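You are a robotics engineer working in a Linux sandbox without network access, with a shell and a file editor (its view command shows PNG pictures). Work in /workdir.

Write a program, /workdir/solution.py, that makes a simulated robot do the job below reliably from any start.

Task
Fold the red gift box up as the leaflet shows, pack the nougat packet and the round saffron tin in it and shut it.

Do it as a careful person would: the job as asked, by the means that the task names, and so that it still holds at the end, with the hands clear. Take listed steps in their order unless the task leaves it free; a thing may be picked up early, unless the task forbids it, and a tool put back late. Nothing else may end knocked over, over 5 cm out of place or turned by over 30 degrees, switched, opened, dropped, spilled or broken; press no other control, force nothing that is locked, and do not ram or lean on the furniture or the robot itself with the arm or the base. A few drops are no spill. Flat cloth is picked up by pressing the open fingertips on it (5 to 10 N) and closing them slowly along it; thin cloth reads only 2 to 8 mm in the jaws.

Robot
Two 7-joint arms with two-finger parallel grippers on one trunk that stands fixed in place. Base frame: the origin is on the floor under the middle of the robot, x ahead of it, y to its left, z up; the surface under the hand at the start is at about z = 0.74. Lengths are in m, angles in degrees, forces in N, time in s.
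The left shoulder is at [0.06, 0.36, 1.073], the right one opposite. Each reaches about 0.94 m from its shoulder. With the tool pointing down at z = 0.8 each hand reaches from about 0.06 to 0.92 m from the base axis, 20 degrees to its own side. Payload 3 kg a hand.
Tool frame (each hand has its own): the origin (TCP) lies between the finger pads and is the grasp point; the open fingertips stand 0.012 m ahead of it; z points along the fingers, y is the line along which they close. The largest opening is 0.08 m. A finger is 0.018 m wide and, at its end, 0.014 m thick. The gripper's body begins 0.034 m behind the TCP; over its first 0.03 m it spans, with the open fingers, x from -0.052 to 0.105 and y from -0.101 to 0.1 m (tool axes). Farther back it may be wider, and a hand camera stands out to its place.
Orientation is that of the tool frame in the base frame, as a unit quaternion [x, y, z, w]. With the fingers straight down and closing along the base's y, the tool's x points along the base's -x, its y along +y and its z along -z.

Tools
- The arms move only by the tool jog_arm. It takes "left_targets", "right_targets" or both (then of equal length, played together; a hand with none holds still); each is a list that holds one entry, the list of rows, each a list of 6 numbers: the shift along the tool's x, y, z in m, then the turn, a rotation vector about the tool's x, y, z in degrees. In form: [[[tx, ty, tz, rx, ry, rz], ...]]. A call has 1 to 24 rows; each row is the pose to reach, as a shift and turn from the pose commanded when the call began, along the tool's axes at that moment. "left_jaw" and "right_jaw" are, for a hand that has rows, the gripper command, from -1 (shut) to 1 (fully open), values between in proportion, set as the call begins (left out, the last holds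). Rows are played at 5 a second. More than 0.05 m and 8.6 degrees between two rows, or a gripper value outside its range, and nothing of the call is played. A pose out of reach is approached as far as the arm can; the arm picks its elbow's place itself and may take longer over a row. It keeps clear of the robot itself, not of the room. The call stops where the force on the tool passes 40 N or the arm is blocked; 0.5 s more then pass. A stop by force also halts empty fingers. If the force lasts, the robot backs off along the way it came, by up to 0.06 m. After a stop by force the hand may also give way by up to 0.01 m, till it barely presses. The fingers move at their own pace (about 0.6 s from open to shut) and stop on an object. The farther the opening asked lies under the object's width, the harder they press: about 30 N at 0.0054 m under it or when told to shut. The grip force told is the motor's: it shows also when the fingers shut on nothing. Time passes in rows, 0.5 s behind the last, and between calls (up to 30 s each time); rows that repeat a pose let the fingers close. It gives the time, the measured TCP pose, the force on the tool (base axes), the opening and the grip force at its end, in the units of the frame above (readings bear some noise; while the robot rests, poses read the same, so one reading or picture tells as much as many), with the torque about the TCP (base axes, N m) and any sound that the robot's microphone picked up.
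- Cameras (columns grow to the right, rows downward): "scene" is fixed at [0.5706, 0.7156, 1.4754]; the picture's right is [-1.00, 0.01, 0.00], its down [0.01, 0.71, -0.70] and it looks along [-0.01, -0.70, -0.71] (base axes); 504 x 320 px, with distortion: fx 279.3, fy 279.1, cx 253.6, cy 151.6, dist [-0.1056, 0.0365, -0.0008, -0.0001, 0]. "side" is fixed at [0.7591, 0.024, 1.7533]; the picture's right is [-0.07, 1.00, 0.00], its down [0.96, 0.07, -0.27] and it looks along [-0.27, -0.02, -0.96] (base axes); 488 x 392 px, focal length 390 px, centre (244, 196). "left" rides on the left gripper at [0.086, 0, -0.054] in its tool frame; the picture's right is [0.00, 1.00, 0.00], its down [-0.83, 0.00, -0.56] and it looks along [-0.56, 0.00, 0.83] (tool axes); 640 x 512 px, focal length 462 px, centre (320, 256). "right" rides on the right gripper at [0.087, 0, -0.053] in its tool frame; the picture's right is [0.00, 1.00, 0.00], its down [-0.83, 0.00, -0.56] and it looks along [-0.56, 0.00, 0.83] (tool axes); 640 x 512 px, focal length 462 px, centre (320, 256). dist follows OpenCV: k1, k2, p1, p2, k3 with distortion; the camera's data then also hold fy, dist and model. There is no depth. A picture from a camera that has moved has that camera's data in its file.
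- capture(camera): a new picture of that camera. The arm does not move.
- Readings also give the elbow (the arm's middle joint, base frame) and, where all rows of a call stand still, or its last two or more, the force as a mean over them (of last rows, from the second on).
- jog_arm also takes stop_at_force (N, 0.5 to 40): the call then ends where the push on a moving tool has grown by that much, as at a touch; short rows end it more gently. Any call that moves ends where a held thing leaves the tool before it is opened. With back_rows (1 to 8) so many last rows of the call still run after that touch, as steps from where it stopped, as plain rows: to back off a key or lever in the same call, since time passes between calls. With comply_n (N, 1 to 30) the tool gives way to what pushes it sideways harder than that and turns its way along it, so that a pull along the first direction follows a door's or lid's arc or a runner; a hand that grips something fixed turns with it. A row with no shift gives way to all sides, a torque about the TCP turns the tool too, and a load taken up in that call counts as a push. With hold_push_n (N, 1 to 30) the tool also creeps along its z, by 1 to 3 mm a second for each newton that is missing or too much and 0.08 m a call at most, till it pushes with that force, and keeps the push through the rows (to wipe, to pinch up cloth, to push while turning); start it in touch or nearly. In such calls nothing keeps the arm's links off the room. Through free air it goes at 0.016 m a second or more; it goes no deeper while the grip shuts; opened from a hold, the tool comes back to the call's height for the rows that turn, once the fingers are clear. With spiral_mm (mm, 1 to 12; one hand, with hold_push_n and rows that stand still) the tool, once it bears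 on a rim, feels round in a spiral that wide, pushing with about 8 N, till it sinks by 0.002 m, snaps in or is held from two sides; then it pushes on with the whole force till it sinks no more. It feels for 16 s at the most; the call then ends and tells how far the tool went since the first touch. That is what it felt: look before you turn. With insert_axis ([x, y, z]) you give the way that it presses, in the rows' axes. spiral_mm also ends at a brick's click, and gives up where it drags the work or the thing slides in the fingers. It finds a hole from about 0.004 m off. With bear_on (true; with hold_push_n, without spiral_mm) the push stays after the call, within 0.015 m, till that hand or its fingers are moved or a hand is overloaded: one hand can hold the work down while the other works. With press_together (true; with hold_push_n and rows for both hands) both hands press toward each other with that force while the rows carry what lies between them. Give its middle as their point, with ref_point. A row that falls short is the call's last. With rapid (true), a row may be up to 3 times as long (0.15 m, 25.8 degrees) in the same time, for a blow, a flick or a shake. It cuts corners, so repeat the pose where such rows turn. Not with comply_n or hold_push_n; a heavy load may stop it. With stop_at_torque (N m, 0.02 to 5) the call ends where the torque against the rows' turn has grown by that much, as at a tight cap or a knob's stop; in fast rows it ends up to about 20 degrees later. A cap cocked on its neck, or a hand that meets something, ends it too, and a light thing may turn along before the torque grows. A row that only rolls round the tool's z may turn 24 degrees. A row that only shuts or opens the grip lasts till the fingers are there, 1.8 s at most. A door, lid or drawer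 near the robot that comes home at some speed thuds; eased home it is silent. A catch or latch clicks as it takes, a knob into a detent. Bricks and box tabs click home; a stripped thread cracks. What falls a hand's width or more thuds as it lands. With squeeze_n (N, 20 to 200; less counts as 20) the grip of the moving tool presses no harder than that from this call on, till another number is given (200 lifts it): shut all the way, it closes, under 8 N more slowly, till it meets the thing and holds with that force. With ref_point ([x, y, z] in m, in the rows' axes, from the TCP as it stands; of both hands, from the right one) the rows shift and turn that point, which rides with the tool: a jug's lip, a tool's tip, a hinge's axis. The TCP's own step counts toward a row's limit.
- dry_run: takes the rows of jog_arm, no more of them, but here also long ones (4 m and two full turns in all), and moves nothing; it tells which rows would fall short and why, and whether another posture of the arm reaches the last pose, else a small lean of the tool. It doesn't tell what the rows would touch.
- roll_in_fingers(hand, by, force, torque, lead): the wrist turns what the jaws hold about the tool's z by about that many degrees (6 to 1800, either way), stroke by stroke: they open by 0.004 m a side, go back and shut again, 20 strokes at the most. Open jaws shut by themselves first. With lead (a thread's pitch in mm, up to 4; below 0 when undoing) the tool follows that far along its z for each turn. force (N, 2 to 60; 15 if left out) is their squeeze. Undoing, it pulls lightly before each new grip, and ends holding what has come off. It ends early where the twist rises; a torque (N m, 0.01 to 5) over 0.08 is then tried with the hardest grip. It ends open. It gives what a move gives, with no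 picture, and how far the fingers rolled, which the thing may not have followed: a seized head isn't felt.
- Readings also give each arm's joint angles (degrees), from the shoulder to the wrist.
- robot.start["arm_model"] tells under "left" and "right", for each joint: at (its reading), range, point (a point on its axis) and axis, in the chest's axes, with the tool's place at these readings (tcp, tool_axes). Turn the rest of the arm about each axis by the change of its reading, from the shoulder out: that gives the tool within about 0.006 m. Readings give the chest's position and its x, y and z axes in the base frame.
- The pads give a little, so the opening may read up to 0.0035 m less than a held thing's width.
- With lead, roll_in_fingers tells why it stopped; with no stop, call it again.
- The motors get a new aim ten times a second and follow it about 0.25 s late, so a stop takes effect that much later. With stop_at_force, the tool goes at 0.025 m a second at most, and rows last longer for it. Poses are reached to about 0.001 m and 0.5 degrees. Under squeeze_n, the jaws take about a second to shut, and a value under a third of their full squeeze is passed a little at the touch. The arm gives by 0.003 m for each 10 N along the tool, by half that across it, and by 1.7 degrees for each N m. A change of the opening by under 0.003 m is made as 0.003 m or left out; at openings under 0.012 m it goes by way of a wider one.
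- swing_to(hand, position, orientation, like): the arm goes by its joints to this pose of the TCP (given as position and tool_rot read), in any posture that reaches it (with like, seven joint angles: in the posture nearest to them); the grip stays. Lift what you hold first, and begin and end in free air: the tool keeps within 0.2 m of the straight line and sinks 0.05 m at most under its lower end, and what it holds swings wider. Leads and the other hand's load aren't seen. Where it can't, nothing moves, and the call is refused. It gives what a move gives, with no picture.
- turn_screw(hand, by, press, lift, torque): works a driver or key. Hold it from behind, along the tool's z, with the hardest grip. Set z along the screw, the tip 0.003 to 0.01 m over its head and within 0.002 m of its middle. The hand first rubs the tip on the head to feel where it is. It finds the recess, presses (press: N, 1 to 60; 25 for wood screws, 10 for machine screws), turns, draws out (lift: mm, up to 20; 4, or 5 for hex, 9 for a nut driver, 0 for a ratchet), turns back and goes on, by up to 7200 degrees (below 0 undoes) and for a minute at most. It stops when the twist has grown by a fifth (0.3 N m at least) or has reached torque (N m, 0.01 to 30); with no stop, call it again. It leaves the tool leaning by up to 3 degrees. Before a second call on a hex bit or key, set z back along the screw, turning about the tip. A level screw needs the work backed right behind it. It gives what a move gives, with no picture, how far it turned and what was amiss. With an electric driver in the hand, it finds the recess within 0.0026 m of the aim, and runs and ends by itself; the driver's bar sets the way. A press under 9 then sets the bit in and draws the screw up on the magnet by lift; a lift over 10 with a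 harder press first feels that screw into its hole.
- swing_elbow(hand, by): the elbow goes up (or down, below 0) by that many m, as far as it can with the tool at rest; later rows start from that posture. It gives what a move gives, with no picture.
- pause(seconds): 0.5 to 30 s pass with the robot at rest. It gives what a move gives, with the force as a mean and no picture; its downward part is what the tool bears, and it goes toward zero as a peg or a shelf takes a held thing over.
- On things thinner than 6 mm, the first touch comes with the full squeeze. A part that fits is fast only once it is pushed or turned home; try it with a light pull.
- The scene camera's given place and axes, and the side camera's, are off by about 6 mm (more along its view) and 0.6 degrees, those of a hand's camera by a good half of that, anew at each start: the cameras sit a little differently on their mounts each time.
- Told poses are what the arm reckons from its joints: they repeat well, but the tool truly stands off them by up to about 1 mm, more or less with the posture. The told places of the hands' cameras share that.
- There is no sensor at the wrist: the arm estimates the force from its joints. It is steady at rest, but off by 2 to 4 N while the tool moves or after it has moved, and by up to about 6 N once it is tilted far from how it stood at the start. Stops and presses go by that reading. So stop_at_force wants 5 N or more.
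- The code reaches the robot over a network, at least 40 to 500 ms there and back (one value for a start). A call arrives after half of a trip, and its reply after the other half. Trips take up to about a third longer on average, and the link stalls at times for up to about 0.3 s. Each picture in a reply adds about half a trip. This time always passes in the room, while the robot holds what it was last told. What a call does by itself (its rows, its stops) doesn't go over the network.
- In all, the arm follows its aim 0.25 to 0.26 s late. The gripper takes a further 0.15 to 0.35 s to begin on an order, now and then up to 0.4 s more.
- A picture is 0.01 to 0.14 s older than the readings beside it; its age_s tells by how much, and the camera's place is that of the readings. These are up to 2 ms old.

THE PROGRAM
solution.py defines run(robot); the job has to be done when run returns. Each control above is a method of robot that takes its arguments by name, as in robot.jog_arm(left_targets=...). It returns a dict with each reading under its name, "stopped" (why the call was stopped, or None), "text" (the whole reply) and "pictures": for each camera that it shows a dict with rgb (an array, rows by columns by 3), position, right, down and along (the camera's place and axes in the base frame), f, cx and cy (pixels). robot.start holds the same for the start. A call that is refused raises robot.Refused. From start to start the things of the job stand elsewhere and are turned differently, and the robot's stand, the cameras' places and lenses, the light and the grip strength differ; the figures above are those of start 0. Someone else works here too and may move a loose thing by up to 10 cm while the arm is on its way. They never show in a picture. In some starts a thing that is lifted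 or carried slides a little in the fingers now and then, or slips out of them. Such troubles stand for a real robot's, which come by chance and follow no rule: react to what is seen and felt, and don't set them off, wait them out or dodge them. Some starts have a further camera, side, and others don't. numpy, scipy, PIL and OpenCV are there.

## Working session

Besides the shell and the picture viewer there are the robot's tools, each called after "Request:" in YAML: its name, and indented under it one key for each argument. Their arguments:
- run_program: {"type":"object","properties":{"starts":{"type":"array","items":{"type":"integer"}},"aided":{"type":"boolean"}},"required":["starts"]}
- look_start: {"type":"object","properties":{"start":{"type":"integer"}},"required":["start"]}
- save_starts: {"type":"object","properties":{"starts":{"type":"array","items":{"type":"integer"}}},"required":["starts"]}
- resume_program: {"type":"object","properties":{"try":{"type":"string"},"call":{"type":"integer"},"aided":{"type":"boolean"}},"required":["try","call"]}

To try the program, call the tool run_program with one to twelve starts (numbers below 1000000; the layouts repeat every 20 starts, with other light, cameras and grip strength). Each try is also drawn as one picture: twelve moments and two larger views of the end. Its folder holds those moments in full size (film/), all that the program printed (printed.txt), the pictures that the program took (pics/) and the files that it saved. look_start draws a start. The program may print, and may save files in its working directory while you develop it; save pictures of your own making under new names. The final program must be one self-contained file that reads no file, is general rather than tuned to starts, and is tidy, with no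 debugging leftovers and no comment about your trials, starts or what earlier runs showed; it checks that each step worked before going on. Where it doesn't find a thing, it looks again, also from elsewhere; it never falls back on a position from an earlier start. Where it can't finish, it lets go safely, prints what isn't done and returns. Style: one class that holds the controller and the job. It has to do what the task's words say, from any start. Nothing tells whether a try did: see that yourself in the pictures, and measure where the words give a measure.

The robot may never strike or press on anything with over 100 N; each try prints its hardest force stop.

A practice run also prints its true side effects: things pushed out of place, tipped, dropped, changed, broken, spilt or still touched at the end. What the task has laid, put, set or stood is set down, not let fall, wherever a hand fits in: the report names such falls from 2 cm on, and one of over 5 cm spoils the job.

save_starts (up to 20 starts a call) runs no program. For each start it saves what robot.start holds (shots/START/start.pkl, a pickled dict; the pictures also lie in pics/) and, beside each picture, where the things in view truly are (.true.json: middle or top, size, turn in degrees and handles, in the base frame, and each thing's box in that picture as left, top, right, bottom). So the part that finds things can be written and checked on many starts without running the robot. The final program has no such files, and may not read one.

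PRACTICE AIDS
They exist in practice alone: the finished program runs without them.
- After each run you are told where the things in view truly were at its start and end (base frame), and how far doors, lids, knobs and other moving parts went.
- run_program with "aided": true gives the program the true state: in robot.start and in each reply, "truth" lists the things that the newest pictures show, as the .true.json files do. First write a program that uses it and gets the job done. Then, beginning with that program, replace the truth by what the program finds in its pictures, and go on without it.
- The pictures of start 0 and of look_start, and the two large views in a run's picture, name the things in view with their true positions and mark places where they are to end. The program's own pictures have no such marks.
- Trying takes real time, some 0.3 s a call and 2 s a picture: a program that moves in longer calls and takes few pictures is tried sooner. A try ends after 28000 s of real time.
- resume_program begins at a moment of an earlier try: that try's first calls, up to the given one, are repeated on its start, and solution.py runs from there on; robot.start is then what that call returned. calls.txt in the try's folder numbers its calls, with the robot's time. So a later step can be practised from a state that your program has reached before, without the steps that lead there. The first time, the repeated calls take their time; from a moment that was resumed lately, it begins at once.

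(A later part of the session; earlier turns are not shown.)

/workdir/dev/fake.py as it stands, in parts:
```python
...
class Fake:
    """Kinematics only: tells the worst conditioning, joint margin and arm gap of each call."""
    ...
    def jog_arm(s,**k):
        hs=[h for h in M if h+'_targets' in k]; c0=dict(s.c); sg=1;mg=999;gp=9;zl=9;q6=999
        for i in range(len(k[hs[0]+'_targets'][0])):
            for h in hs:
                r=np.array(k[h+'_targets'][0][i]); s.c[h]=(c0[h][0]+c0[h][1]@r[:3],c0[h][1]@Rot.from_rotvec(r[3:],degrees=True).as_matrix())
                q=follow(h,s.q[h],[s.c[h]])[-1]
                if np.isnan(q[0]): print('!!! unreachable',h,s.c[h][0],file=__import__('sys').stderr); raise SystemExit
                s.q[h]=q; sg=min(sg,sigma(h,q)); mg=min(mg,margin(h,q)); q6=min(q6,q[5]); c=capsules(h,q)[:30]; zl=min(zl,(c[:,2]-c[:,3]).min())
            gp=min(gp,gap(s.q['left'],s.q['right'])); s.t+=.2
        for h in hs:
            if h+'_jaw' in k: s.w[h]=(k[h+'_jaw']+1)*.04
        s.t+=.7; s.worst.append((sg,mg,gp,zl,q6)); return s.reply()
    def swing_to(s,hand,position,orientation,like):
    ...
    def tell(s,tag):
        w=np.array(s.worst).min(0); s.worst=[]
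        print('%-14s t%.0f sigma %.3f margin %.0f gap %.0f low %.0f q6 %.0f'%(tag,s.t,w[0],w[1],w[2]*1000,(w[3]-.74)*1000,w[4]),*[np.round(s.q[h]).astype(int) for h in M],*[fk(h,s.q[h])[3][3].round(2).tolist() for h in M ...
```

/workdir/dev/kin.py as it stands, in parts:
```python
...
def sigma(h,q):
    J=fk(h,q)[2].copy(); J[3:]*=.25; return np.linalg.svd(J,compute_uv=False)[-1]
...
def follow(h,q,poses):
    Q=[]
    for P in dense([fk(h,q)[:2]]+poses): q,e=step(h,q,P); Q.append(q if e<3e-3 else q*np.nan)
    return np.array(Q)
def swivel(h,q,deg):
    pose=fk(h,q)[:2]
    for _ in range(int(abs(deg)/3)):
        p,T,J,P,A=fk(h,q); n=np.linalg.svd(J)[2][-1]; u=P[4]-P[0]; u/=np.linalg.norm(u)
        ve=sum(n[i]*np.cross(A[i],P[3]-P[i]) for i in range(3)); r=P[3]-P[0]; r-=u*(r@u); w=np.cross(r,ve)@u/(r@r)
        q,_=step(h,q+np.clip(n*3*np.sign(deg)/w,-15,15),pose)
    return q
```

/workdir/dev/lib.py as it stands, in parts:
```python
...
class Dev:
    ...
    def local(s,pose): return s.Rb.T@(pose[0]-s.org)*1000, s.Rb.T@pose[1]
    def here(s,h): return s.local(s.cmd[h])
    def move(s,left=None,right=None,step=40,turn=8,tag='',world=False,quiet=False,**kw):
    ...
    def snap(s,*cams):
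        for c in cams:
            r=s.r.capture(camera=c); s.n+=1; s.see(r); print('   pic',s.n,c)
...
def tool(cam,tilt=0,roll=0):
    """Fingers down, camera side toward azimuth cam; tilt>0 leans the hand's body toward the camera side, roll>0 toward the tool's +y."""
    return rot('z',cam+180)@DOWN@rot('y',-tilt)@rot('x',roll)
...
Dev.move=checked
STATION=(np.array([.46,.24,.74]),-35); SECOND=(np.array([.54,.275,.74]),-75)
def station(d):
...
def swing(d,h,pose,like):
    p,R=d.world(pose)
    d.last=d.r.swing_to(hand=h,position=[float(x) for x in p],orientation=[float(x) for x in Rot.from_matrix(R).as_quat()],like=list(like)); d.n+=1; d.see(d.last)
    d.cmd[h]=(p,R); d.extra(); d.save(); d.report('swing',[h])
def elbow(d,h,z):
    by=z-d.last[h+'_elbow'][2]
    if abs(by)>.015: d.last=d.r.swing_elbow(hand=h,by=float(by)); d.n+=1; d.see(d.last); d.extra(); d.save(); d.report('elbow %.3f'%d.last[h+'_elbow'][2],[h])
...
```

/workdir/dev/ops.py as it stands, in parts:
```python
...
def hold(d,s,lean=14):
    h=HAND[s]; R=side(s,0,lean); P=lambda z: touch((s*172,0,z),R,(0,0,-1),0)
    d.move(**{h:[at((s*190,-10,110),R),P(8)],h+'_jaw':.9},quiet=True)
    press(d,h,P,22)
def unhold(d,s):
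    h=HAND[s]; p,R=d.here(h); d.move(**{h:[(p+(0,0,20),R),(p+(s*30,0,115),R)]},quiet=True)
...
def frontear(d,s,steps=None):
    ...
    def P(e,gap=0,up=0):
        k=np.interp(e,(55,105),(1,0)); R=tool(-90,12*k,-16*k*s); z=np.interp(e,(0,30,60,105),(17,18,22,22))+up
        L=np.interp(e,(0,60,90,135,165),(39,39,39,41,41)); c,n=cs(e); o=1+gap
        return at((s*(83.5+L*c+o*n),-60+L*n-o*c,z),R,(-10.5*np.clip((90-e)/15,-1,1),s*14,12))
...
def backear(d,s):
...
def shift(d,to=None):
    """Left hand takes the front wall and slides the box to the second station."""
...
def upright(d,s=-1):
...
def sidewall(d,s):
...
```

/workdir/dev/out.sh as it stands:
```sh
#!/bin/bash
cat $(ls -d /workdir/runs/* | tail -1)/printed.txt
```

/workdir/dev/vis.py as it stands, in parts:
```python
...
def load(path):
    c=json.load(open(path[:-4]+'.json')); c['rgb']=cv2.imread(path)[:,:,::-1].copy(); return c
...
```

Request:
resume_program:
  try: "039_start13"
  call: 62
  aided: true

```text
start 13: the program ran to its end; ended at 177 s after 8 calls; force stops 0; side effects: gift box right inner is still touched; picture: runs/044_start13/film.png
truly, at the start (base frame, m): red gift box middle [0.472, 0.203, 0.741], turned -7.0 degrees; nougat packet middle [0.494, -0.176, 0.759], turned 118.0 degrees; red gift box inside top [0.473, 0.207, 0.742], turned -7.0 degrees; round saffron tin middle [0.576, -0.125, 0.758], turned 130.0 degrees; gift board middle [0.532, -0.152, 0.744], turned 122.0 degrees; red gift box back wall middle [0.483, 0.29, 0.741], turned to -0.0 degrees (shut 90.0, open 0.0); red gift box lid middle [0.494, 0.375, 0.741], turned to 0.0 degrees (shut 90.0, open 0.0); red gift box right back ear middle [0.59, 0.274, 0.741], turned to 0.0 degrees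 (shut 90.0, open 0.0); red gift box left back ear middle [0.376, 0.302, 0.741], turned to 0.0 degrees (shut 90.0, open 0.0); red gift box right lid wing middle [0.595, 0.363, 0.741], turned to 0.0 degrees (shut 90.0, open 0.0); red gift box right outer wall middle [0.588, 0.188, 0.741], turned to -0.0 degrees (shut 90.0, open 0.0); red gift box left lid wing middle [0.395, 0.389, 0.741], turned to 0.0 degrees (shut 90.0, open 0.0); red gift box right front ear middle [0.568, 0.105, 0.741], turned to -0.0 degrees (shut 90.0, open 0.0); red gift box left outer wall middle [0.356, 0.218, 0.741], turned to -0.0 degrees (shut 90.0, open 0.0); red gift box right wall top middle [0.621, 0.184, 0.741], turned to 0.0 degrees (shut 90.0, open 0.0); red gift box tuck flap middle [0.505, 0.457, 0.741], turned to -0.0 degrees (shut 90.0, open 0.0)
truly, at the end (base frame, m): red gift box middle [0.54, 0.273, 0.741], turned -75.0 degrees; nougat packet middle [0.494, -0.176, 0.759], turned 118.0 degrees; red gift box inside top [0.544, 0.274, 0.742], turned -75.0 degrees; round saffron tin middle [0.576, -0.125, 0.758], turned 130.0 degrees; red gift box right wall top middle [0.58, 0.128, 0.741], turned to -0.5 degrees (shut 90.0, open 0.0); red gift box right inner wall middle [0.588, 0.096, 0.741], turned to 0.5 degrees (shut 90.0, open 0.0); red gift box right outer wall middle [0.571, 0.16, 0.741], turned to -0.0 degrees (shut 90.0, open 0.0); red gift box left front ear middle [0.47, 0.345, 0.779], turned to 80.5 degrees (shut 90.0, open 0.0); red gift box right back ear middle [0.636, 0.187, 0.767], turned to -1.2 degrees (shut 90.0, open 0.0); red gift box right front ear middle [0.501, 0.15, 0.766], turned to -0.4 degrees (shut 90.0, open 0.0); red gift box left outer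 wall middle [0.51, 0.386, 0.741], turned to 0.3 degrees (shut 90.0, open 0.0); red gift box left wall top middle [0.501, 0.418, 0.741], turned to 0.0 degrees (shut 90.0, open 0.0); red gift box left inner wall middle [0.492, 0.45, 0.742], turned to -0.0 degrees (shut 90.0, open 0.0); red gift box left lid wing middle [0.614, 0.398, 0.849], turned to 0.0 degrees (shut 90.0, open 0.0); red gift box front wall middle [0.472, 0.254, 0.768], turned to 60.3 degrees (shut 90.0, open 0.0); red gift box right lid wing middle [0.667, 0.203, 0.849], turned to 2.3 degrees (shut 90.0, open 0.0)
truly, parts that move: red gift box back wall turns from 90 (shut) to 0 (open) degrees: -0 at the start, -0 to 69.6 on the way, 63.1 at the end; red gift box lid turns from 90 (shut) to 0 (open) degrees: 0 at the start, 0 to 6.2 on the way, 6.2 at the end; red gift box right back ear turns from 90 (shut) to 0 (open) degrees: 0 at the start, -1.2 to 0 on the way, -1.2 at the end; red gift box left back ear turns from 90 (shut) to 0 (open) degrees: 0 at the start, -1.4 to 0 on the way, -1.4 at the end; red gift box right lid wing turns from 90 (shut) to 0 (open) degrees: 0 at the start, 0 to 2.3 on the way, 2.3 at the end; red gift box right outer wall turns from 90 (shut) to 0 (open) degrees: -0 at the start, -0.3 to 0.2 on the way, -0 at the end; red gift box left lid wing turns from 90 (shut) to 0 (open) degrees: 0 at the start, 0 to 0 on the way, 0 at the end; red gift box right front ear turns from 90 (shut) to 0 (open) degrees: -0 at the start, -0.4 to -0 on the way, -0.4 at the end
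state restored
    left [98.3, -63.3, -96.2, 145.5, -78.9, 64.6, -15.0]
    right [27.1, 53.3, 15.6, 90.4, 1.1, 32.2, -69.9]
[0.1829, 0.6321, 1.2071] [0.3181, -0.203, 1.1979]
#3 162s swept 0 | l p[-139  -73   23] e[-0.2 -0.3  0.6] F[ 1  1 -1] w0.0 q140 -28 -143 142 129 -2 -124
        elbow [ 24.9  45.4 132.2]
#4 164s swept 45 | l p[-128  -46   26] e[ 0.1 -0.5  0.5] F[ 0  0 -2] w0.0 q138 -31 -140 137 126 -6 -122
        elbow [ 25.9  46.5 131. ]
#5 167s swept 75 | l p[-110  -34   30] e[-0.1  0.6 -0.3] F[ 0 -1  0] w0.0 q142 -37 -137 130 126 -20 -118
        elbow [ 28.3  46.3 128.9]
#6 169s swept 105 | l p[-89 -11  33] e[-0.7 -0.5 -0.7] F[ 1  0 -1] w0.0 q164 -41 -156 112 151 -33 -139
        elbow [ 32.3  40.2 126.2]
#7 172s swept 165 | l p[-59 -38  34] e[-0.7  0.3  0.2] F[ 1  3 -1] w0.0 q165 -40 -152 116 145 -33 -128
        elbow [ 32.   39.  126.8]
#8 176s off | l p[-119  -37  110] e[-0.6  0.6  0.1] F[2 0 0] w0.0 q126 -30 -123 130 143 -26 -136
        elbow [ 23.1  47.9 132.4]
```

```bash
cd /workdir; cat > solution.py <<'E'
import sys; sys.path.insert(0,'/workdir')
from dev.ops import *
def run(robot):
    d=Dev(robot); L=[]
    def go(pose,n=1):
        p0,R0=d.here('left'); w=Rot.from_matrix(R0.T@pose[1]).as_rotvec()
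        for i in range(1,n+1):
            d.move(left=[(p0+(pose[0]-p0)*i/n,R0@Rot.from_rotvec(w*i/n).as_matrix())],quiet=True); L.append((d.cmd['left'],d.last['left_joint angles'],d.last['left_elbow']))
    def mark(): L.append((None,d.last['left_joint angles'],d.last['left_elbow']))
    mark(); go(d.here('left'),3)
    go(at((-130,-90,100),tool(180)),3); go(at((-130,-90,100),tool(-90)),6); elbow(d,'left',1.2); mark(); go(d.here('left'),2)
    go(at((-130,-90,100),tool(-90,12,16)),3); go(at((-130,-100,20),tool(-90,12,16)),3); go(at((-130,-100,100),tool(-90,12,16)),3);  go(at((-130,-100,100),tool(-90)),3); go(at((-200,0,100),tool(180,28)),8)
    pickle.dump(L,open('/workdir/tmp/qlog.pkl','wb'))
E
```

```text
(no output)
```

Request:
resume_program:
  try: "039_start13"
  call: 62
  aided: true

```text
start 13: the program ran to its end; ended at 177 s after 18 calls; force stops 0; side effects: gift box right inner is still touched; picture: runs/045_start13/film.png
truly, at the start (base frame, m): red gift box middle [0.472, 0.203, 0.741], turned -7.0 degrees; nougat packet middle [0.494, -0.176, 0.759], turned 118.0 degrees; red gift box inside top [0.473, 0.207, 0.742], turned -7.0 degrees; round saffron tin middle [0.576, -0.125, 0.758], turned 130.0 degrees; gift board middle [0.532, -0.152, 0.744], turned 122.0 degrees; red gift box back wall middle [0.483, 0.29, 0.741], turned to -0.0 degrees (shut 90.0, open 0.0); red gift box lid middle [0.494, 0.375, 0.741], turned to 0.0 degrees (shut 90.0, open 0.0); red gift box right back ear middle [0.59, 0.274, 0.741], turned to 0.0 degrees (shut 90.0, open 0.0); red gift box left back ear middle [0.376, 0.302, 0.741], turned to 0.0 degrees (shut 90.0, open 0.0); red gift box right lid wing middle [0.595, 0.363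, 0.741], turned to 0.0 degrees (shut 90.0, open 0.0); red gift box right outer wall middle [0.588, 0.188, 0.741], turned to -0.0 degrees (shut 90.0, open 0.0); red gift box left lid wing middle [0.395, 0.389, 0.741], turned to 0.0 degrees (shut 90.0, open 0.0); red gift box right front ear middle [0.568, 0.105, 0.741], turned to -0.0 degrees (shut 90.0, open 0.0); red gift box left outer wall middle [0.356, 0.218, 0.741], turned to -0.0 degrees (shut 90.0, open 0.0); red gift box right wall top middle [0.621, 0.184, 0.741], turned to 0.0 degrees (shut 90.0, open 0.0); red gift box tuck flap middle [0.505, 0.457, 0.741], turned to -0.0 degrees (shut 90.0, open 0.0)
truly, at the end (base frame, m): red gift box middle [0.54, 0.273, 0.741], turned -75.0 degrees; nougat packet middle [0.494, -0.176, 0.759], turned 118.0 degrees; red gift box inside top [0.544, 0.274, 0.742], turned -75.0 degrees; round saffron tin middle [0.576, -0.125, 0.758], turned 130.0 degrees; red gift box right wall top middle [0.58, 0.128, 0.741], turned to -0.4 degrees (shut 90.0, open 0.0); red gift box right inner wall middle [0.589, 0.096, 0.741], turned to 0.5 degrees (shut 90.0, open 0.0); red gift box right outer wall middle [0.571, 0.16, 0.741], turned to -0.0 degrees (shut 90.0, open 0.0); red gift box right back ear middle [0.633, 0.186, 0.768], turned to -1.2 degrees (shut 90.0, open 0.0); red gift box right front ear middle [0.506, 0.152, 0.769], turned to -0.4 degrees (shut 90.0, open 0.0); red gift box left front ear middle [0.449, 0.36, 0.769], turned to -0.4 degrees (shut 90.0, open 0.0); red gift box left outer wall middle [0.509, 0.386, 0.741], turned to 0.3 degrees (shut 90.0, open 0.0); red gift box left wall top middle [0.501, 0.418, 0.741], turned to 0.0 degrees (shut 90.0, open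 0.0); red gift box right lid wing middle [0.654, 0.2, 0.854], turned to 2.3 degrees (shut 90.0, open 0.0); red gift box left inner wall middle [0.492, 0.45, 0.742], turned to -0.0 degrees (shut 90.0, open 0.0); red gift box front wall middle [0.477, 0.256, 0.77], turned to 72.4 degrees (shut 90.0, open 0.0); red gift box back wall middle [0.605, 0.291, 0.77], turned to 69.5 degrees (shut 90.0, open 0.0)
truly, parts that move: red gift box back wall turns from 90 (shut) to 0 (open) degrees: -0 at the start, -0 to 69.6 on the way, 69.5 at the end; red gift box lid turns from 90 (shut) to 0 (open) degrees: 0 at the start, 0 to 6.2 on the way, 6.1 at the end; red gift box right back ear turns from 90 (shut) to 0 (open) degrees: 0 at the start, -1.2 to 0 on the way, -1.2 at the end; red gift box left back ear turns from 90 (shut) to 0 (open) degrees: 0 at the start, -1.4 to 0 on the way, -1.4 at the end; red gift box right lid wing turns from 90 (shut) to 0 (open) degrees: 0 at the start, 0 to 2.3 on the way, 2.3 at the end; red gift box right outer wall turns from 90 (shut) to 0 (open) degrees: -0 at the start, -0.3 to -0 on the way, -0 at the end; red gift box left lid wing turns from 90 (shut) to 0 (open) degrees: 0 at the start, 0 to 0 on the way, 0 at the end; red gift box right front ear turns from 90 (shut) to 0 (open) degrees: -0 at the start, -0.4 to -0 on the way, -0.4 at the end
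state restored
#13 171s elbow 1.199 | l p[-130  -90  112] e[-0.5  0.2 -0.5] F[1 0 0] w40.0
      box [0. 0. 1.] yaw+0 tilt0 F=72 B=70 RBe=-1 Rw=2 
   >> left hand out of reach, approached as far as the arm can: row 1 (row 1: the arm would meet the robot's body; short by 0.001 m and 6.0 degrees)
#18 177s  | l p[-132  -92  112] e[1.5 0.7 0.5] F[1 1 0] w40.0
    left [65.5, -71.3, -97.5, 161.0, -92.4, 56.1, 60.2]
    right [27.0, 53.4, 15.6, 90.2, 1.0, 32.3, -69.9]
```

```bash
cd /workdir; cat > tmp/q1.py <<'E'
import sys; sys.path.insert(0,'.')
from dev.kin import *
np.set_printoptions(precision=1,suppress=True,linewidth=200)
L=pickle.load(open('tmp/qlog.pkl','rb'))
for a,b in zip(L,L[1:]):
    q0=np.array(a[1]);q1=np.array(b[1])
    if b[0] is None: print('swing',q1); continue
    qm=follow('left',q0,[fk('left',q1)[:2]])[-1]; n=np.linalg.svd(fk('left',(q0+q1)/2)[2])[2][-1]; n*=np.sign(n[4] if abs(n[4])>.1 else n[0])
    print(q1,'dq',q1-q0,'null %.1f'%((q1-qm)@n),(n*10).round(0),'ez %.3f'%b[2][2])
E
python tmp/q1.py
```

```text
Traceback (most recent call last):
  File "/workdir/tmp/q1.py", line 4, in <module>
    L=pickle.load(open('tmp/qlog.pkl','rb'))
                  ~~~~^^^^^^^^^^^^^^^^^^^^^
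FileNotFoundError: [Errno 2] No such file or directory: 'tmp/qlog.pkl'
```

```bash
cd /workdir; python - <<'E'
s=open('dev/fake.py').read()
s=s.replace("q6=999","q6=999;q4=0;q4m=999").replace("q6=min(q6,q[5]);","q6=min(q6,q[5]); q4=max(q4,q[3]); q4m=min(q4m,q[3]);").replace("(sg,mg,gp,zl,q6))","(sg,mg,gp,zl,q6,-q4,q4m))")
s=s.replace("q6 %.0f'","q6 %.0f q4 %.0f..%.0f'").replace("w[4])","w[4],w[6],-w[5])")
open('dev/fake.py','w').write(s)
s=open('dev/ops.py').read()
s=s.replace("R=tool(-90,12*k,-16*k*s)","R=tool(-90,9*k,-16*k*s)")
open('dev/ops.py','w').write(s)
E
cat > tmp/dry.py <<'E'
import sys,io,contextlib,copy; sys.path.insert(0,'.')
from dev.ops import *; from dev.fake import *
Dev.save=lambda s:None
for st in eval(sys.argv[1]):
  print(st,file=sys.stderr)
  with contextlib.redirect_stdout(io.StringIO()):
   try:
    f=Fake(st); d=Dev(f); swing(d,'left',at((-30,-60,100),tool(180)),[95,-59,-95,149,-77,61,-15]); swing(d,'right',at((200,0,100),tool(0)),[22,53,22,94,-9,30,-62]); hold(d,1)
    for n,op in(('LFe',lambda d:frontear(d,-1)),('LBe',lambda d:backear(d,-1)),('swap',lambda d:(unhold(d,1),hold(d,-1))),('RFe',lambda d:frontear(d,1)),('RBe',lambda d:backear(d,1)),('swap',lambda d:(unhold(d,-1),hold(d,1))),('up',upright),('Lside',lambda d:sidewall(d,-1))):
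        if n[0]!='R': elbow(d,'left',1.21)
        op(d); d.r.tell(n)
   except SystemExit as e: print(e,file=sys.stderr)
E
time python tmp/dry.py "[(.54,.275,-75),(.56,.275,-90),(.57,.275,-80),(.55,.275,-100)]" 2>&1 | cut -c1-150
```

```text
(0.54, 0.275, -75)
LFe            t30 sigma 0.088 margin 11 gap 93 low 134 q6 31 q4 90..163 [ 78 -65 -99 151 -85  51  59] [ 23  56  21  90  -7  31 -65] [0.08, 0.66, 1.19
LBe            t47 sigma 0.099 margin 14 gap 59 low 131 q6 43 q4 130..153 [ 90 -74 -97 143 -96  65  50] [ 23  56  21  90  -7  31 -65] [0.14, 0.67, 1.1
swap           t58 sigma 0.106 margin 22 gap 131 low 130 q6 33 q4 91..146 [  84  -77 -115  137  -89   52  -41] [ 17  41  24  98  -4  39 -67] [0.1, 0.6
RFe            t72 sigma 0.076 margin 40 gap 93 low 143 q6 7 q4 75..121 [  84  -77 -115  137  -89   52  -41] [ 47  38   0 101  13  30  21] [0.1, 0.68,
RBe            t87 sigma 0.057 margin 29 gap 59 low 147 q6 18 q4 55..110 [  84  -77 -115  137  -89   52  -41] [ 61  48 -16  85  14  37   6] [0.1, 0.68
swap           t98 sigma 0.091 margin 30 gap 131 low 141 q6 32 q4 88..144 [  76  -50 -102  144  -57   43  -56] [ 34  54   8  90  12  32 -77] [0.08, 0.
up             t118 sigma 0.104 margin 22 gap 84 low 206 q6 48 q4 94..152 [113 -50 -95 108 -52  75 -40] [ 34  54   8  90  12  32 -77] [0.23, 0.55, 1.2
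Lside          t172 sigma 0.121 margin 32 gap 102 low 159 q6 55 q4 111..142 [ 94 -60 -97 140 -74  63  63] [ 34  54   8  90  12  32 -77] [0.16, 0.63, 1
(0.56, 0.275, -90)
LFe            t28 sigma 0.088 margin 22 gap 93 low 132 q6 23 q4 99..152 [  86  -61 -102  141  -74   49   37] [ 26  51  17  99  -5  23 -50] [0.12, 0.6
LBe            t43 sigma 0.100 margin 13 gap 59 low 139 q6 42 q4 115..142 [  97  -65 -102  135  -86   54   31] [ 26  51  17  99  -5  23 -50] [0.17, 0.
swap           t54 sigma 0.113 margin 20 gap 131 low 135 q6 24 q4 100..136 [  94  -79 -113  124  -81   58  -60] [ 20  35  21 108  -2  30 -52] [0.16, 0
RFe            t68 sigma 0.071 margin 37 gap 93 low 137 q6 4 q4 74..121 [  94  -79 -113  124  -81   58  -60] [ 54  37  -6 103  14  28  37] [0.16, 0.67
RBe            t83 sigma 0.045 margin 24 gap 59 low 141 q6 11 q4 49..117 [  94  -79 -113  124  -81   58  -60] [ 68  49 -24  85  19  39  19] [0.16, 0.6
swap           t94 sigma 0.102 margin 39 gap 123 low 137 q6 24 q4 89..130 [  93  -47 -111  130  -44   46  -78] [ 40  50   3  98  20  24 -66] [0.15, 0.
up             t114 sigma 0.093 margin 25 gap 105 low 206 q6 45 q4 84..149 [ 124  -48 -102  101  -49   74  -56] [ 40  50   3  98  20  24 -66] [0.26, 0
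Lside          t168 sigma 0.119 margin 35 gap 102 low 159 q6 53 q4 102..132 [ 102  -54 -102  132  -68   59   44] [ 40  50   3  98  20  24 -66] [0.19, 
(0.57, 0.275, -80)
LFe            t28 sigma 0.083 margin 18 gap 93 low 134 q6 31 q4 88..156 [  85  -61 -102  144  -78   47   51] [ 23  57  19  88  -6  31 -62] [0.12, 0.6
LBe            t43 sigma 0.098 margin 14 gap 59 low 134 q6 41 q4 121..145 [  96  -68 -100  137  -90   58   43] [ 23  57  19  88  -6  31 -62] [0.17, 0.
swap           t54 sigma 0.104 margin 21 gap 131 low 132 q6 33 q4 89..138 [  90  -78 -114  129  -84   54  -48] [ 17  42  23  96  -4  39 -63] [0.14, 0.
RFe            t68 sigma 0.074 margin 38 gap 93 low 141 q6 8 q4 68..118 [  90  -78 -114  129  -84   54  -48] [47 40 -2 98 13 31 25] [0.14, 0.68, 1.1] 
RBe            t83 sigma 0.029 margin 21 gap 59 low 145 q6 18 q4 41..108 [  90  -78 -114  129  -84   54  -48] [ 60  51 -17  80  14  40  10] [0.14, 0.6
swap           t94 sigma 0.097 margin 39 gap 131 low 140 q6 32 q4 84..135 [  87  -48 -107  135  -50   44  -64] [ 34  55   7  88  12  32 -72] [0.12, 0.
up             t114 sigma 0.094 margin 27 gap 93 low 206 q6 49 q4 84..147 [122 -51 -99 100 -52  76 -46] [ 34  55   7  88  12  32 -72] [0.26, 0.53, 1.2
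Lside          t166 sigma 0.119 margin 34 gap 102 low 159 q6 54 q4 103..134 [ 100  -58 -100  133  -71   62   56] [ 34  55   7  88  12  32 -72] [0.19, 
(0.55, 0.275, -100)
LFe            t28 sigma 0.095 margin 26 gap 93 low 129 q6 16 q4 107..148 [  88  -62 -103  138  -70   51   25] [ 31  47  14 107  -4  16 -37] [0.13, 0.
LBe            t43 sigma 0.102 margin 13 gap 59 low 144 q6 43 q4 108..139 [  98  -63 -103  134  -83   51   19] [ 31  47  14 107  -4  16 -37] [0.18, 0.
swap           t52 sigma 0.097 margin 18 gap 131 low 139 q6 18 q4 108..134 [  97  -81 -112  119  -78   61  -71] [ 25  30  19 117  -1  24 -39] [0.18, 0
RFe            t66 sigma 0.071 margin 36 gap 93 low 134 q6 3 q4 77..122 [  97  -81 -112  119  -78   61  -71] [ 61  35 -11 107  13  26  51] [0.18, 0.66
RBe            t81 sigma 0.055 margin 26 gap 59 low 135 q6 4 q4 55..123 [  97  -81 -112  119  -78   61  -71] [ 75  49 -31  89  22  40  29] [0.18, 0.66
swap           t92 sigma 0.090 margin 37 gap 100 low 135 q6 18 q4 93..124 [ 101  -45 -115  124  -39   49  -90] [ 47  46  -1 105  27  18 -58] [0.18, 0.
up             t112 sigma 0.093 margin 24 gap 122 low 206 q6 45 q4 86..150 [ 126  -46 -102  102  -48   73  -64] [ 47  46  -1 105  27  18 -58] [0.27, 0
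Lside          t166 sigma 0.118 margin 35 gap 102 low 159 q6 51 q4 103..132 [ 103  -52 -104  132  -66   57   33] [ 47  46  -1 105  27  18 -58] [0.2, 0
real	0m14.258s
user	0m14.351s
sys	0m0.044s
```

```bash
cd /workdir; python - <<'E'
from dev.kin import *
np.set_printoptions(precision=3,suppress=True,linewidth=200)
for h in M:
  for q6 in(-30,0,30,60,90,120):
    q=np.array(M[h]['at']); q[5]=q6; p,T,J,P,A=fk(h,q); print(h,q6,np.degrees(np.arccos(A[4]@A[6])).round(),np.degrees(np.arccos(A[4]@T[:,2])).round(), np.linalg.norm(p-P[4]).round(3))
print(M['left']['at']); print(np.array(M['left']['point'])); print(np.array(M['left']['axis'])); print(M['left']['tcp'])
for q in ([98.3,-63.3,-96.2,145.5,-78.9,64.6,-15.0],[140,-28,-143,142,129,-2,-124],[65.5,-71.3,-97.5,161.0,-92.4,56.1,60.2]):
    p,T,J,P,A=fk('left',np.array(q,float)); print(p,T[:,2],P[3],P[4],sigma('left',np.array(q,float)))
E
```

```text
left -30 30.0 150.0 0.225
left 0 0.0 nan 0.225
left 30 30.0 150.0 0.225
left 60 60.0 120.0 0.225
left 90 90.0 90.0 0.225
left 120 120.0 60.0 0.225
right -30 30.0 30.0 0.225
right 0 0.0 nan 0.225
right 30 30.0 30.0 0.225
right 60 60.0 60.0 0.225
right 90 90.0 90.0 0.225
right 120 120.0 120.0 0.225
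[11.52, -10.27, 6.0, 145.24, 1.52, 45.01, 16.39]
[[0.06  0.36  0.   ]
 [0.06  0.36  0.   ]
 [0.005 0.371 0.311]
 [0.082 0.347 0.326]
 [0.398 0.252 0.112]
 [0.398 0.252 0.112]
 [0.482 0.227 0.005]]
[[ 0.     0.    -1.   ]
 [ 0.2    0.98   0.   ]
 [ 0.175 -0.036 -0.984]
 [ 0.299  0.954  0.019]
 [-0.678  0.199  0.707]
 [ 0.281  0.96  -0.   ]
 [ 0.001  0.     1.   ]]
[0.4823, 0.227, -0.0948]
[0.475 0.289 0.852] [ 0.003 -0.003 -1.   ] [0.183 0.631 1.207] [0.431 0.366 1.059] 0.13572004787270248
[0.433 0.387 0.761] [ 0.263 -0.221 -0.939] [0.25  0.455 1.321] [0.439 0.376 0.986] 0.03603465589687366
[0.418 0.377 0.852] [ 0.185 -0.153 -0.971] [0.009 0.669 1.164] [0.321 0.471 1.031] 0.11345690140098988<stdin>:5: RuntimeWarning: invalid value encountered in arccos
```

```bash
cd /workdir; cat > tmp/dry2.py <<'E'
import sys,io,contextlib,copy; sys.path.insert(0,'.')
from dev.ops import *; from dev.fake import *
Dev.save=lambda s:None
st=eval(sys.argv[1]); ez=float(sys.argv[2])
with contextlib.redirect_stdout(io.StringIO()):
    f=Fake(st); d=Dev(f); swing(d,'left',at((-200,0,100),tool(180)),[95,-59,-95,149,-77,61,-15]); swing(d,'right',at((200,0,100),tool(0)),[22,53,22,94,-9,30,-62]); hold(d,-1)
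    q=f.q['right']; f.q['right']=swivel('right',q,ez); f.tell('start')
    j=f.jog_arm
    def jj(**k):
        r=j(**k); f.tell(str(d.local(f.c['right'])[0].round())); return r
    f.jog_arm=jj
    frontear(d,1); backear(d,1)
E
python tmp/dry2.py "(.555,.275,-88)" 0 2>&1 | cut -c1-190;python tmp/dry2.py "(.555,.275,-88)" 45 2>&1 | cut -c1-190
```

```text
start          t14 sigma 0.122 margin 22 gap 303 low 135 q6 55 q4 126..131 [  93  -77 -114  126  -80   55  -58] [ 29  37  14 100 -12  44 -44] [0.15, 0.67, 1.11] [0.27, -0.22, 1.28]
[ 139. -105.   23.] t17 sigma 0.072 margin 37 gap 194 low 137 q6 4 q4 102..122 [  93  -77 -114  126  -80   55  -58] [ 48  40   4 118  14   4  34] [0.15, 0.67, 1.11] [0.23, -0.16, 1.26]
[139. -87.  23.] t18 sigma 0.080 margin 39 gap 197 low 137 q6 6 q4 115..115 [  93  -77 -114  126  -80   55  -58] [ 47  42   5 115  14   6  33] [0.15, 0.67, 1.11] [0.24, -0.16, 1.25]
[ 58. -38.  34.] t24 sigma 0.081 margin 39 gap 93 low 137 q6 6 q4 74..114 [  93  -77 -114  126  -80   55  -58] [56 57 -6 76  6 48 46] [0.15, 0.67, 1.11] [0.24, -0.11, 1.18]
[119. -37. 110.] t28 sigma 0.083 margin 42 gap 97 low 156 q6 21 q4 74..104 [  93  -77 -114  126  -80   55  -58] [ 50  37  -2 104  10  27  37] [0.15, 0.67, 1.11] [0.23, -0.17, 1.28]
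[131.  44.  39.] t33 sigma 0.099 margin 42 gap 182 low 147 q6 20 q4 90..117 [  93  -77 -114  126  -80   55  -58] [ 18  57  27  90   5  22 -66] [0.15, 0.67, 1.11] [0.34, -0.23, 1.19]
[59. 15. 40.]  t36 sigma 0.083 margin 36 gap 94 low 140 q6 12 q4 72..97 [  93  -77 -114  126  -80   55  -58] [ 67  63 -25  72  18  42  41] [0.15, 0.67, 1.11] [0.21, -0.08, 1.15]
[26. 28. 38.]  t38 sigma 0.056 margin 28 gap 61 low 164 q6 42 q4 56..71 [  93  -77 -114  126  -80   55  -58] [ 65  71 -25  56  18  49  45] [0.15, 0.67, 1.11] [0.23, -0.08, 1.11]
[23. 34. 38.]  t39 sigma 0.049 margin 26 gap 59 low 164 q6 51 q4 51..51 [  93  -77 -114  126  -80   55  -58] [ 63  73 -25  51  18  51  45] [0.15, 0.67, 1.11] [0.24, -0.09, 1.09]
[ 82.   8. 112.] t43 sigma 0.056 margin 28 gap 61 low 164 q6 34 q4 56..86 [  93  -77 -114  126  -80   55  -58] [ 65  48 -21  86  15  38  19] [0.15, 0.67, 1.11] [0.21, -0.11, 1.23]
start          t14 sigma 0.122 margin 22 gap 303 low 135 q6 55 q4 126..131 [  93  -77 -114  126  -80   55  -58] [ -9  60  62  96 -59  63 -19] [0.15, 0.67, 1.11] [0.36, -0.33, 1.2]
[ 139. -105.   23.] t17 sigma 0.071 margin 24 gap 194 low 130 q6 22 q4 98..116 [  93  -77 -114  126  -80   55  -58] [  7  53  40 111 -74  22  95] [0.15, 0.67, 1.11] [0.34, -0.27, 1.21]
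[139. -87.  23.] t18 sigma 0.074 margin 27 gap 197 low 131 q6 23 q4 109..109 [  93  -77 -114  126  -80   55  -58] [  6  55  41 109 -72  23  92] [0.15, 0.67, 1.11] [0.35, -0.28, 1.2]
[ 58. -38.  34.] t24 sigma 0.075 margin 28 gap 93 low 131 q6 23 q4 72..108 [  93  -77 -114  126  -80   55  -58] [ 21  69  46  73 -51  59  72] [0.15, 0.67, 1.11] [0.33, -0.19, 1.13]
[119. -37. 110.] t28 sigma 0.084 margin 30 gap 97 low 155 q6 36 q4 72..100 [  93  -77 -114  126  -80   55  -58] [  2  53  51 100 -56  41  76] [0.15, 0.67, 1.11] [0.34, -0.28, 1.22]
[131.  44.  39.] t33 sigma 0.096 margin 18 gap 182 low 127 q6 36 q4 86..112 [  93  -77 -114  126  -80   55  -58] [ -8  81  62  86 -63  37 -29] [0.15, 0.67, 1.11] [0.39, -0.33, 1.08]
[59. 15. 40.]  t36 sigma 0.084 margin 19 gap 94 low 126 q6 30 q4 69..91 [  93  -77 -114  126  -80   55  -58] [ 23  69  42  69 -61  55  75] [0.15, 0.67, 1.11] [0.33, -0.19, 1.13]
[26. 28. 38.]  t38 sigma 0.057 margin 23 gap 61 low 166 q6 55 q4 53..68 [  93  -77 -114  126  -80   55  -58] [ 30  76  42  53 -59  60  70] [0.15, 0.67, 1.11] [0.31, -0.15, 1.09]
[23. 34. 38.]  t39 sigma 0.049 margin 21 gap 59 low 166 q6 61 q4 48..48 [  93  -77 -114  126  -80   55  -58] [ 31  78  42  48 -58  61  68] [0.15, 0.67, 1.11] [0.31, -0.14, 1.08]
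[ 82.   8. 112.] t43 sigma 0.057 margin 23 gap 61 low 166 q6 50 q4 53..82 [  93  -77 -114  126  -80   55  -58] [ 13  60  49  82 -60  53  56] [0.15, 0.67, 1.11] [0.34, -0.23, 1.19]
```

```bash
cd /workdir; sed -i 's/SECOND=(np.array(\[.54,.275,.74\]),-75)/SECOND=(np.array([.555,.275,.74]),-85)/' dev/lib.py; sed -i 's/R=tool(-90,9\*k,-16\*k\*s)/R=tool(-90,9*k,-15*k*s)/' dev/ops.py
cat > solution.py <<'E'
import sys; sys.path.insert(0,'/workdir')
from dev.ops import *
def run(robot):
    d=Dev(robot); d.showq=True; shift(d); d.snap('side'); b=d.truth['red gift box']; d.org[:2]=b['centre'][:2]
    elbow(d,'left',1.21); frontear(d,-1); elbow(d,'left',1.21); backear(d,-1); unhold(d,1); elbow(d,'left',1.21); hold(d,-1); elbow(d,'right',1.25); frontear(d,1); backear(d,1); d.snap('scene'); 
    unhold(d,-1); hold(d,1); elbow(d,'left',1.21); upright(d); d.snap('scene','side')
E
```

```text
(no output)
```

Request:
resume_program:
  try: "033_start13"
  call: 51
  aided: true

```text
start 13: the program ran to its end; ended at 267 s after 50 calls; force stops 0; side effects: gift box right inner is still touched; picture: runs/046_start13/film.png
truly, at the start (base frame, m): red gift box middle [0.472, 0.203, 0.741], turned -7.0 degrees; nougat packet middle [0.494, -0.176, 0.759], turned 118.0 degrees; red gift box inside top [0.473, 0.207, 0.742], turned -7.0 degrees; round saffron tin middle [0.576, -0.125, 0.758], turned 130.0 degrees; gift board middle [0.532, -0.152, 0.744], turned 122.0 degrees; red gift box back wall middle [0.483, 0.29, 0.741], turned to -0.0 degrees (shut 90.0, open 0.0); red gift box lid middle [0.494, 0.375, 0.741], turned to 0.0 degrees (shut 90.0, open 0.0); red gift box right back ear middle [0.59, 0.274, 0.741], turned to 0.0 degrees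 (shut 90.0, open 0.0); red gift box left back ear middle [0.376, 0.302, 0.741], turned to 0.0 degrees (shut 90.0, open 0.0); red gift box right lid wing middle [0.595, 0.363, 0.741], turned to 0.0 degrees (shut 90.0, open 0.0); red gift box right outer wall middle [0.588, 0.188, 0.741], turned to -0.0 degrees (shut 90.0, open 0.0); red gift box left lid wing middle [0.395, 0.389, 0.741], turned to 0.0 degrees (shut 90.0, open 0.0); red gift box right front ear middle [0.568, 0.105, 0.741], turned to -0.0 degrees (shut 90.0, open 0.0); red gift box left outer wall middle [0.356, 0.218, 0.741], turned to -0.0 degrees (shut 90.0, open 0.0); red gift box right wall top middle [0.621, 0.184, 0.741], turned to 0.0 degrees (shut 90.0, open 0.0); red gift box tuck flap middle [0.505, 0.457, 0.741], turned to -0.0 degrees (shut 90.0, open 0.0)
truly, at the end (base frame, m): red gift box middle [0.586, 0.282, 0.741], turned -80.0 degrees; nougat packet middle [0.494, -0.176, 0.759], turned 118.0 degrees; red gift box inside top [0.59, 0.282, 0.742], turned -80.0 degrees; round saffron tin middle [0.576, -0.125, 0.758], turned 130.0 degrees; red gift box right wall top middle [0.613, 0.134, 0.741], turned to -0.3 degrees (shut 90.0, open 0.0); red gift box right inner wall middle [0.619, 0.102, 0.741], turned to 0.3 degrees (shut 90.0, open 0.0); red gift box right outer wall middle [0.607, 0.167, 0.741], turned to 0.1 degrees (shut 90.0, open 0.0); red gift box right front ear middle [0.553, 0.179, 0.777], turned to 62.8 degrees (shut 90.0, open 0.0); red gift box tuck flap middle [0.686, 0.3, 0.935], turned to -0.2 degrees (shut 90.0, open 0.0); red gift box right back ear middle [0.648, 0.195, 0.776], turned to 59.7 degrees (shut 90.0, open 0.0); red gift box lid middle [0.671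, 0.297, 0.854], turned to 7.0 degrees (shut 90.0, open 0.0); red gift box front wall middle [0.517, 0.269, 0.768], turned to 61.5 degrees (shut 90.0, open 0.0); red gift box right lid wing middle [0.688, 0.198, 0.855], turned to 2.3 degrees (shut 90.0, open 0.0); red gift box left lid wing middle [0.653, 0.396, 0.855], turned to 0.0 degrees (shut 90.0, open 0.0); red gift box back wall middle [0.651, 0.293, 0.771], turned to 71.9 degrees (shut 90.0, open 0.0); red gift box left back ear middle [0.612, 0.376, 0.777], turned to 79.5 degrees (shut 90.0, open 0.0)
truly, parts that move: red gift box back wall turns from 90 (shut) to 0 (open) degrees: -0 at the start, -0 to 92.1 on the way, 71.9 at the end; red gift box lid turns from 90 (shut) to 0 (open) degrees: 0 at the start, 0 to 17.8 on the way, 7 at the end; red gift box right back ear turns from 90 (shut) to 0 (open) degrees: 0 at the start, -1.2 to 113.6 on the way, 59.7 at the end; red gift box left back ear turns from 90 (shut) to 0 (open) degrees: 0 at the start, -1.4 to 149.7 on the way, 79.5 at the end; red gift box right lid wing turns from 90 (shut) to 0 (open) degrees: 0 at the start, 0 to 2.3 on the way, 2.3 at the end; red gift box right outer wall turns from 90 (shut) to 0 (open) degrees: -0 at the start, -0.6 to 0.8 on the way, 0.1 at the end; red gift box left lid wing turns from 90 (shut) to 0 (open) degrees: 0 at the start, 0 to 0 on the way, 0 at the end; red gift box right front ear turns from 90 (shut) to 0 (open) degrees: -0 at the start, -0.4 to 156.3 on the way, 62.8 at the end
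81 LBe=80 RBe=-1 
#25 197s hold M[-290.  350.   30.] | l p[-166    1   16] e[-0.9  0.9  7.6] F[ 0 -4 22] w75.7 q90 -77 -112 129 -81 56 -54
      box [0. 0. 1.] yaw+0 tilt0 B=60 LFe=81 LBe=80 RBe=-1 Rw=2 
#26 199s elbow 1.253 | r p[193  -1 118] e[ 0.1 -0.8  0.2] F[ 2  1 -2] w75.4 q-0 45 43 104 -28 37 -41
#29 210s swept 165 | r p[ 58 -38  35] e[ 0.  -0.5  0.7] F[2 1 0] w0.0 q42 57 12 76 -14 48 53
      box [0. 0. 1.] yaw+0 tilt0 F=60 B=60 LFe=81 RFe=156 LBe=80 RBe=-1 
#30 214s off | r p[119 -37 110] e[ 0.2 -0.2  0.4] F[ 0  0 -2] w0.0 q32 38 16 103 -11 29 48
      box [0. 0. 1.] yaw+0 tilt0 F=59 LFe=81 RFe=81 LBe=80 RBe=-1 Rw=2 
#31 219s behind ear | r p[138  48  41] e[7.  4.9 2.7] F[17  3  3] w49.9 q6 64 40 88 -21 26 -52
      box [-6.  6.  1.] yaw+2 tilt0 B=61 LFe=81 RFe=81 LBe=80 RBe=5 Rw=2 
#32 223s e90 | r p[59 14 41] e[-0.1 -1.4  1.1] F[ 2 -3  1] w49.6 q54 59 -7 73 -4 40 50
      box [-5. 12.  2.] yaw+4 tilt1 F=61 B=91 lid=6 LFe=81 RFe=81 LBe=80 RBe=73 Lo=-3 Li=1 Ro=1 Rw=2 
#33 225s e150 | r p[24 26 40] e[-1.6 -2.   2. ] F[ 0 -5  2] w49.6 q54 68 -6 56 -4 48 50
      box [-5. 22.  1.] yaw+7 tilt0 F=61 B=92 lid=6 LFe=81 RFe=81 LBe=80 RBe=110 Ro=1 Rw=2 
#34 226s e160 | r p[21 31 41] e[-2.3 -3.5  2.9] F[ 0 -7  3] w49.3 q54 70 -6 53 -4 50 50
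      box [-6. 24.  1.] yaw+8 tilt0 F=61 B=90 lid=6 LFe=81 RFe=81 LBe=80 RBe=114 Ro=1 Rw=2 
#35 231s off | r p[ 82   8 112] e[-0.1 -0.2  0.1] F[ 1  1 -3] w49.6 q48 46 0 86 -8 38 28
      box [-6. 24.  1.] yaw+8 tilt0 F=61 lid=6 LFe=81 RFe=63 LBe=80 RBe=60 Ro=1 Rw=2 
   pic 36 scene
#40 242s hold M[250.  60.  40.] | r p[164   1  15] e[-0.6  0.5 12.1] F[ 7 -8 22] w75.1 q20 52 22 97 -13 26 -50
      box [-6. 23.  1.] yaw+8 tilt0 F=61 LFe=81 RFe=63 RBe=60 Rw=2 
#41 244s elbow 1.203 | l p[-194   -1  124] e[ 0.5 -0.6  0.5] F[2 0 0] w75.7 q83 -63 -101 133 -62 57 -62
#43 248s front pushed | l p[-30 -71  57] e[0.3 0.  0.3] F[1 0 0] w0.0 q108 -52 -110 143 -79 49 -26
      box [-6. 32.  1.] yaw+5 tilt0 F=62 B=70 LFe=81 RFe=63 RBe=60 Rw=2 
#44 251s front eased | l p[-30 -82  57] e[0.4 0.3 0.2] F[1 0 1] w0.0 q107 -52 -110 145 -80 49 -24
#46 259s back pushed | l p[-29  50 207] e[0.7 0.3 0.2] F[ 1  3 -1] w0.0 q110 -49 -96 123 -56 65 -43
      box [-6. 32.  2.] yaw+5 tilt0 F=62 B=92 lid=18 tuck=2 LFe=81 RFe=63 RBe=60 Rw=2 
#47 263s back eased | l p[-29 110 207] e[ 0.7 -0.1  0.1] F[1 1 2] w0.0 q120 -52 -103 110 -56 68 -47
      box [-6. 32.  1.] yaw+5 tilt0 F=62 B=84 lid=8 tuck=1 LFe=81 RFe=63 RBe=60 Rw=2 
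   pic 49 scene
   pic 50 side
```

```bash
cd /workdir; dev/out.sh | head -40
```

```text
state restored
#3 136s grip | l p[-30 -57  52] e[-0.2  0.4  0.2] F[1 1 0] w2.0 q110 -69 -105 151 -92 65 44
      box [2. 0. 1.] yaw+1 tilt0 F=89 B=71 LBe=-1 RBe=-1 Rw=2 
#5 142s shifted | l p[-30 -57  52] e[-0.2  0.2 -0.1] F[ 2  1 -2] w2.0 q104 -69 -106 140 -88 64 -25 | r p[195   0 124] e[0.1 0.2 0.5] F[ 1  1 -2] w59.4 q25 35 15 105 5 34 -62
      box [ 3. -1.  1.] yaw+0 tilt0 F=90 B=70 LBe=-1 RBe=-1 Rw=2 
#8 148s hold M[-280.  -70.  220.] | r p[164   1  15] e[-0.4  0.6 12.2] F[ 7 -9 22] w75.4 q29 50 14 96 3 27 -60
      box [ 2. -1.  2.] yaw+0 tilt0 F=90 B=70 LBe=-1 RBe=-1 Ro=-1 Rw=2 
#9 151s let go | l p[-30 -61 113] e[-0.3 -0.7  0.7] F[ 1  1 -1] w40.0 q98 -67 -96 143 -80 68 -27
      box [ 2. -0.  1.] yaw+0 tilt0 F=72 B=70 lid=6 RBe=-1 Rw=2 
   pic 10 side
#11 153s elbow 1.205 | l p[-32 -61 113] e[-0.1 -0.7  0.5] F[ 1  2 -1] w40.0 q99 -64 -97 143 -78 65 -28
      box [0. 0. 1.] yaw+0 tilt0 F=72 B=70 lid=6 RBe=-1 Rw=2 
#14 164s swept 165 | l p[-58 -38  34] e[ 0.3 -0.4  0. ] F[ 1  2 -1] w0.0 q105 -66 -111 137 -87 59 62
      box [-1.  0.  1.] yaw+0 tilt0 F=60 B=70 LFe=156 LBe=-1 RBe=-1 Rw=2 
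#15 168s off | l p[-119  -38  111] e[-0.1 -1.   0.9] F[-1  0 -1] w0.0 q83 -65 -100 144 -80 52 46
      box [-1.  0.  1.] yaw+0 tilt0 F=60 LFe=81 LBe=-1 RBe=-1 Rw=2 
#16 170s elbow 1.208 | l p[-118  -37  110] e[-0.1 -0.4  0.1] F[-1 -1 -1] w0.0 q84 -62 -101 144 -78 49 46
#17 176s behind ear | l p[-132   43   39] e[-0.9 -0.1  0. ] F[1 3 0] w49.9 q94 -82 -110 122 -67 53 -64
      box [-1.  0.  1.] yaw+0 tilt0 B=71 LFe=81 LBe=6 RBe=-1 Rw=2 
#18 179s e90 | l p[-60  15  40] e[-0.9  0.3  0.1] F[-1  0 -1] w49.9 q107 -65 -113 133 -99 52 67
      box [-1.  0.  1.] yaw+0 tilt0 F=58 B=84 lid=6 LFe=81 LBe=90 RBe=-1 
#19 181s e150 | l p[-27  28  38] e[-0.6 -0.1  0. ] F[-1  1  1] w49.9 q113 -67 -113 130 -98 53 69
      box [-1.  0.  1.] yaw+0 tilt0 F=58 B=68 lid=6 LFe=81 LBe=144 RBe=-1 
#20 183s e160 | l p[-24  35  38] e[-0.4  0.4  0. ] F[-1  0  1] w49.9 q114 -67 -113 128 -98 54 69
      box [-1.  0.  1.] yaw+0 tilt0 F=58 B=60 lid=6 LFe=81 LBe=150 RBe=-1 
#21 188s off | l p[-82   8 111] e[-0.5 -0.2 -0.5] F[ 0  2 -1] w49.9 q96 -61 -103 138 -86 50 37
      box [-1.  0.  1.] yaw+0 tilt0 F=58 B=60 lid=6 LFe=81 LBe=80 RBe=-1 
#25 197s hold M[-290.  350.   30.] | l p[-166    1   16] e[-0.9  0.9  7.6] F[ 0 -4 22] w75.7 q90 -77 -112 129 -81 56 -54
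      box [0. 0. 1.] yaw+0 tilt0 B=60 LFe=81 LBe=80 RBe=-1 Rw=2 
#26 199s elbow 1.253 | r p[193  -1 118] e[ 0.1 -0.8  0.2] F[ 2  1 -2] w75.4 q-0 45 43 104 -28 37 -41
#29 210s swept 165 | r p[ 58 -38  35] e[ 0.  -0.5  0.7] F[2 1 0] w0.0 q42 57 12 76 -14 48 53
      box [0. 0. 1.] yaw+0 tilt0 F=60 B=60 LFe=81 RFe=156 LBe=80 RBe=-1 
#30 214s off | r p[119 -37 110] e[ 0.2 -0.2  0.4] F[ 0  0 -2] w0.0 q32 38 16 103 -11 29 48
      box [0. 0. 1.] yaw+0 tilt0 F=59 LFe=81 RFe=81 LBe=80 RBe=-1 Rw=2 
#31 219s behind ear | r p[138  48  41] e[7.  4.9 2.7] F[17  3  3] w49.9 q6 64 40 88 -21 26 -52
      box [-6.  6.  1.] yaw+2 tilt0 B=61 LFe=81 RFe=81 LBe=80 RBe=5 Rw=2 
#32 223s e90 | r p[59 14 41] e[-0.1 -1.4  1.1] F[ 2 -3  1] w49.6 q54 59 -7 73 -4 40 50
      box [-5. 12.  2.] yaw+4 tilt1 F=61 B=91 lid=6 LFe=81 RFe=81 LBe=80 RBe=73 Lo=-3 Li=1 Ro=1 Rw=2 
#33 225s e150 | r p[24 26 40] e[-1.6 -2.   2. ] F[ 0 -5  2] w49.6 q54 68 -6 56 -4 48 50
      box [-5. 22.  1.] yaw+7 tilt0 F=61 B=92 lid=6 LFe=81 RFe=81 LBe=80 RBe=110 Ro=1 Rw=2 
```

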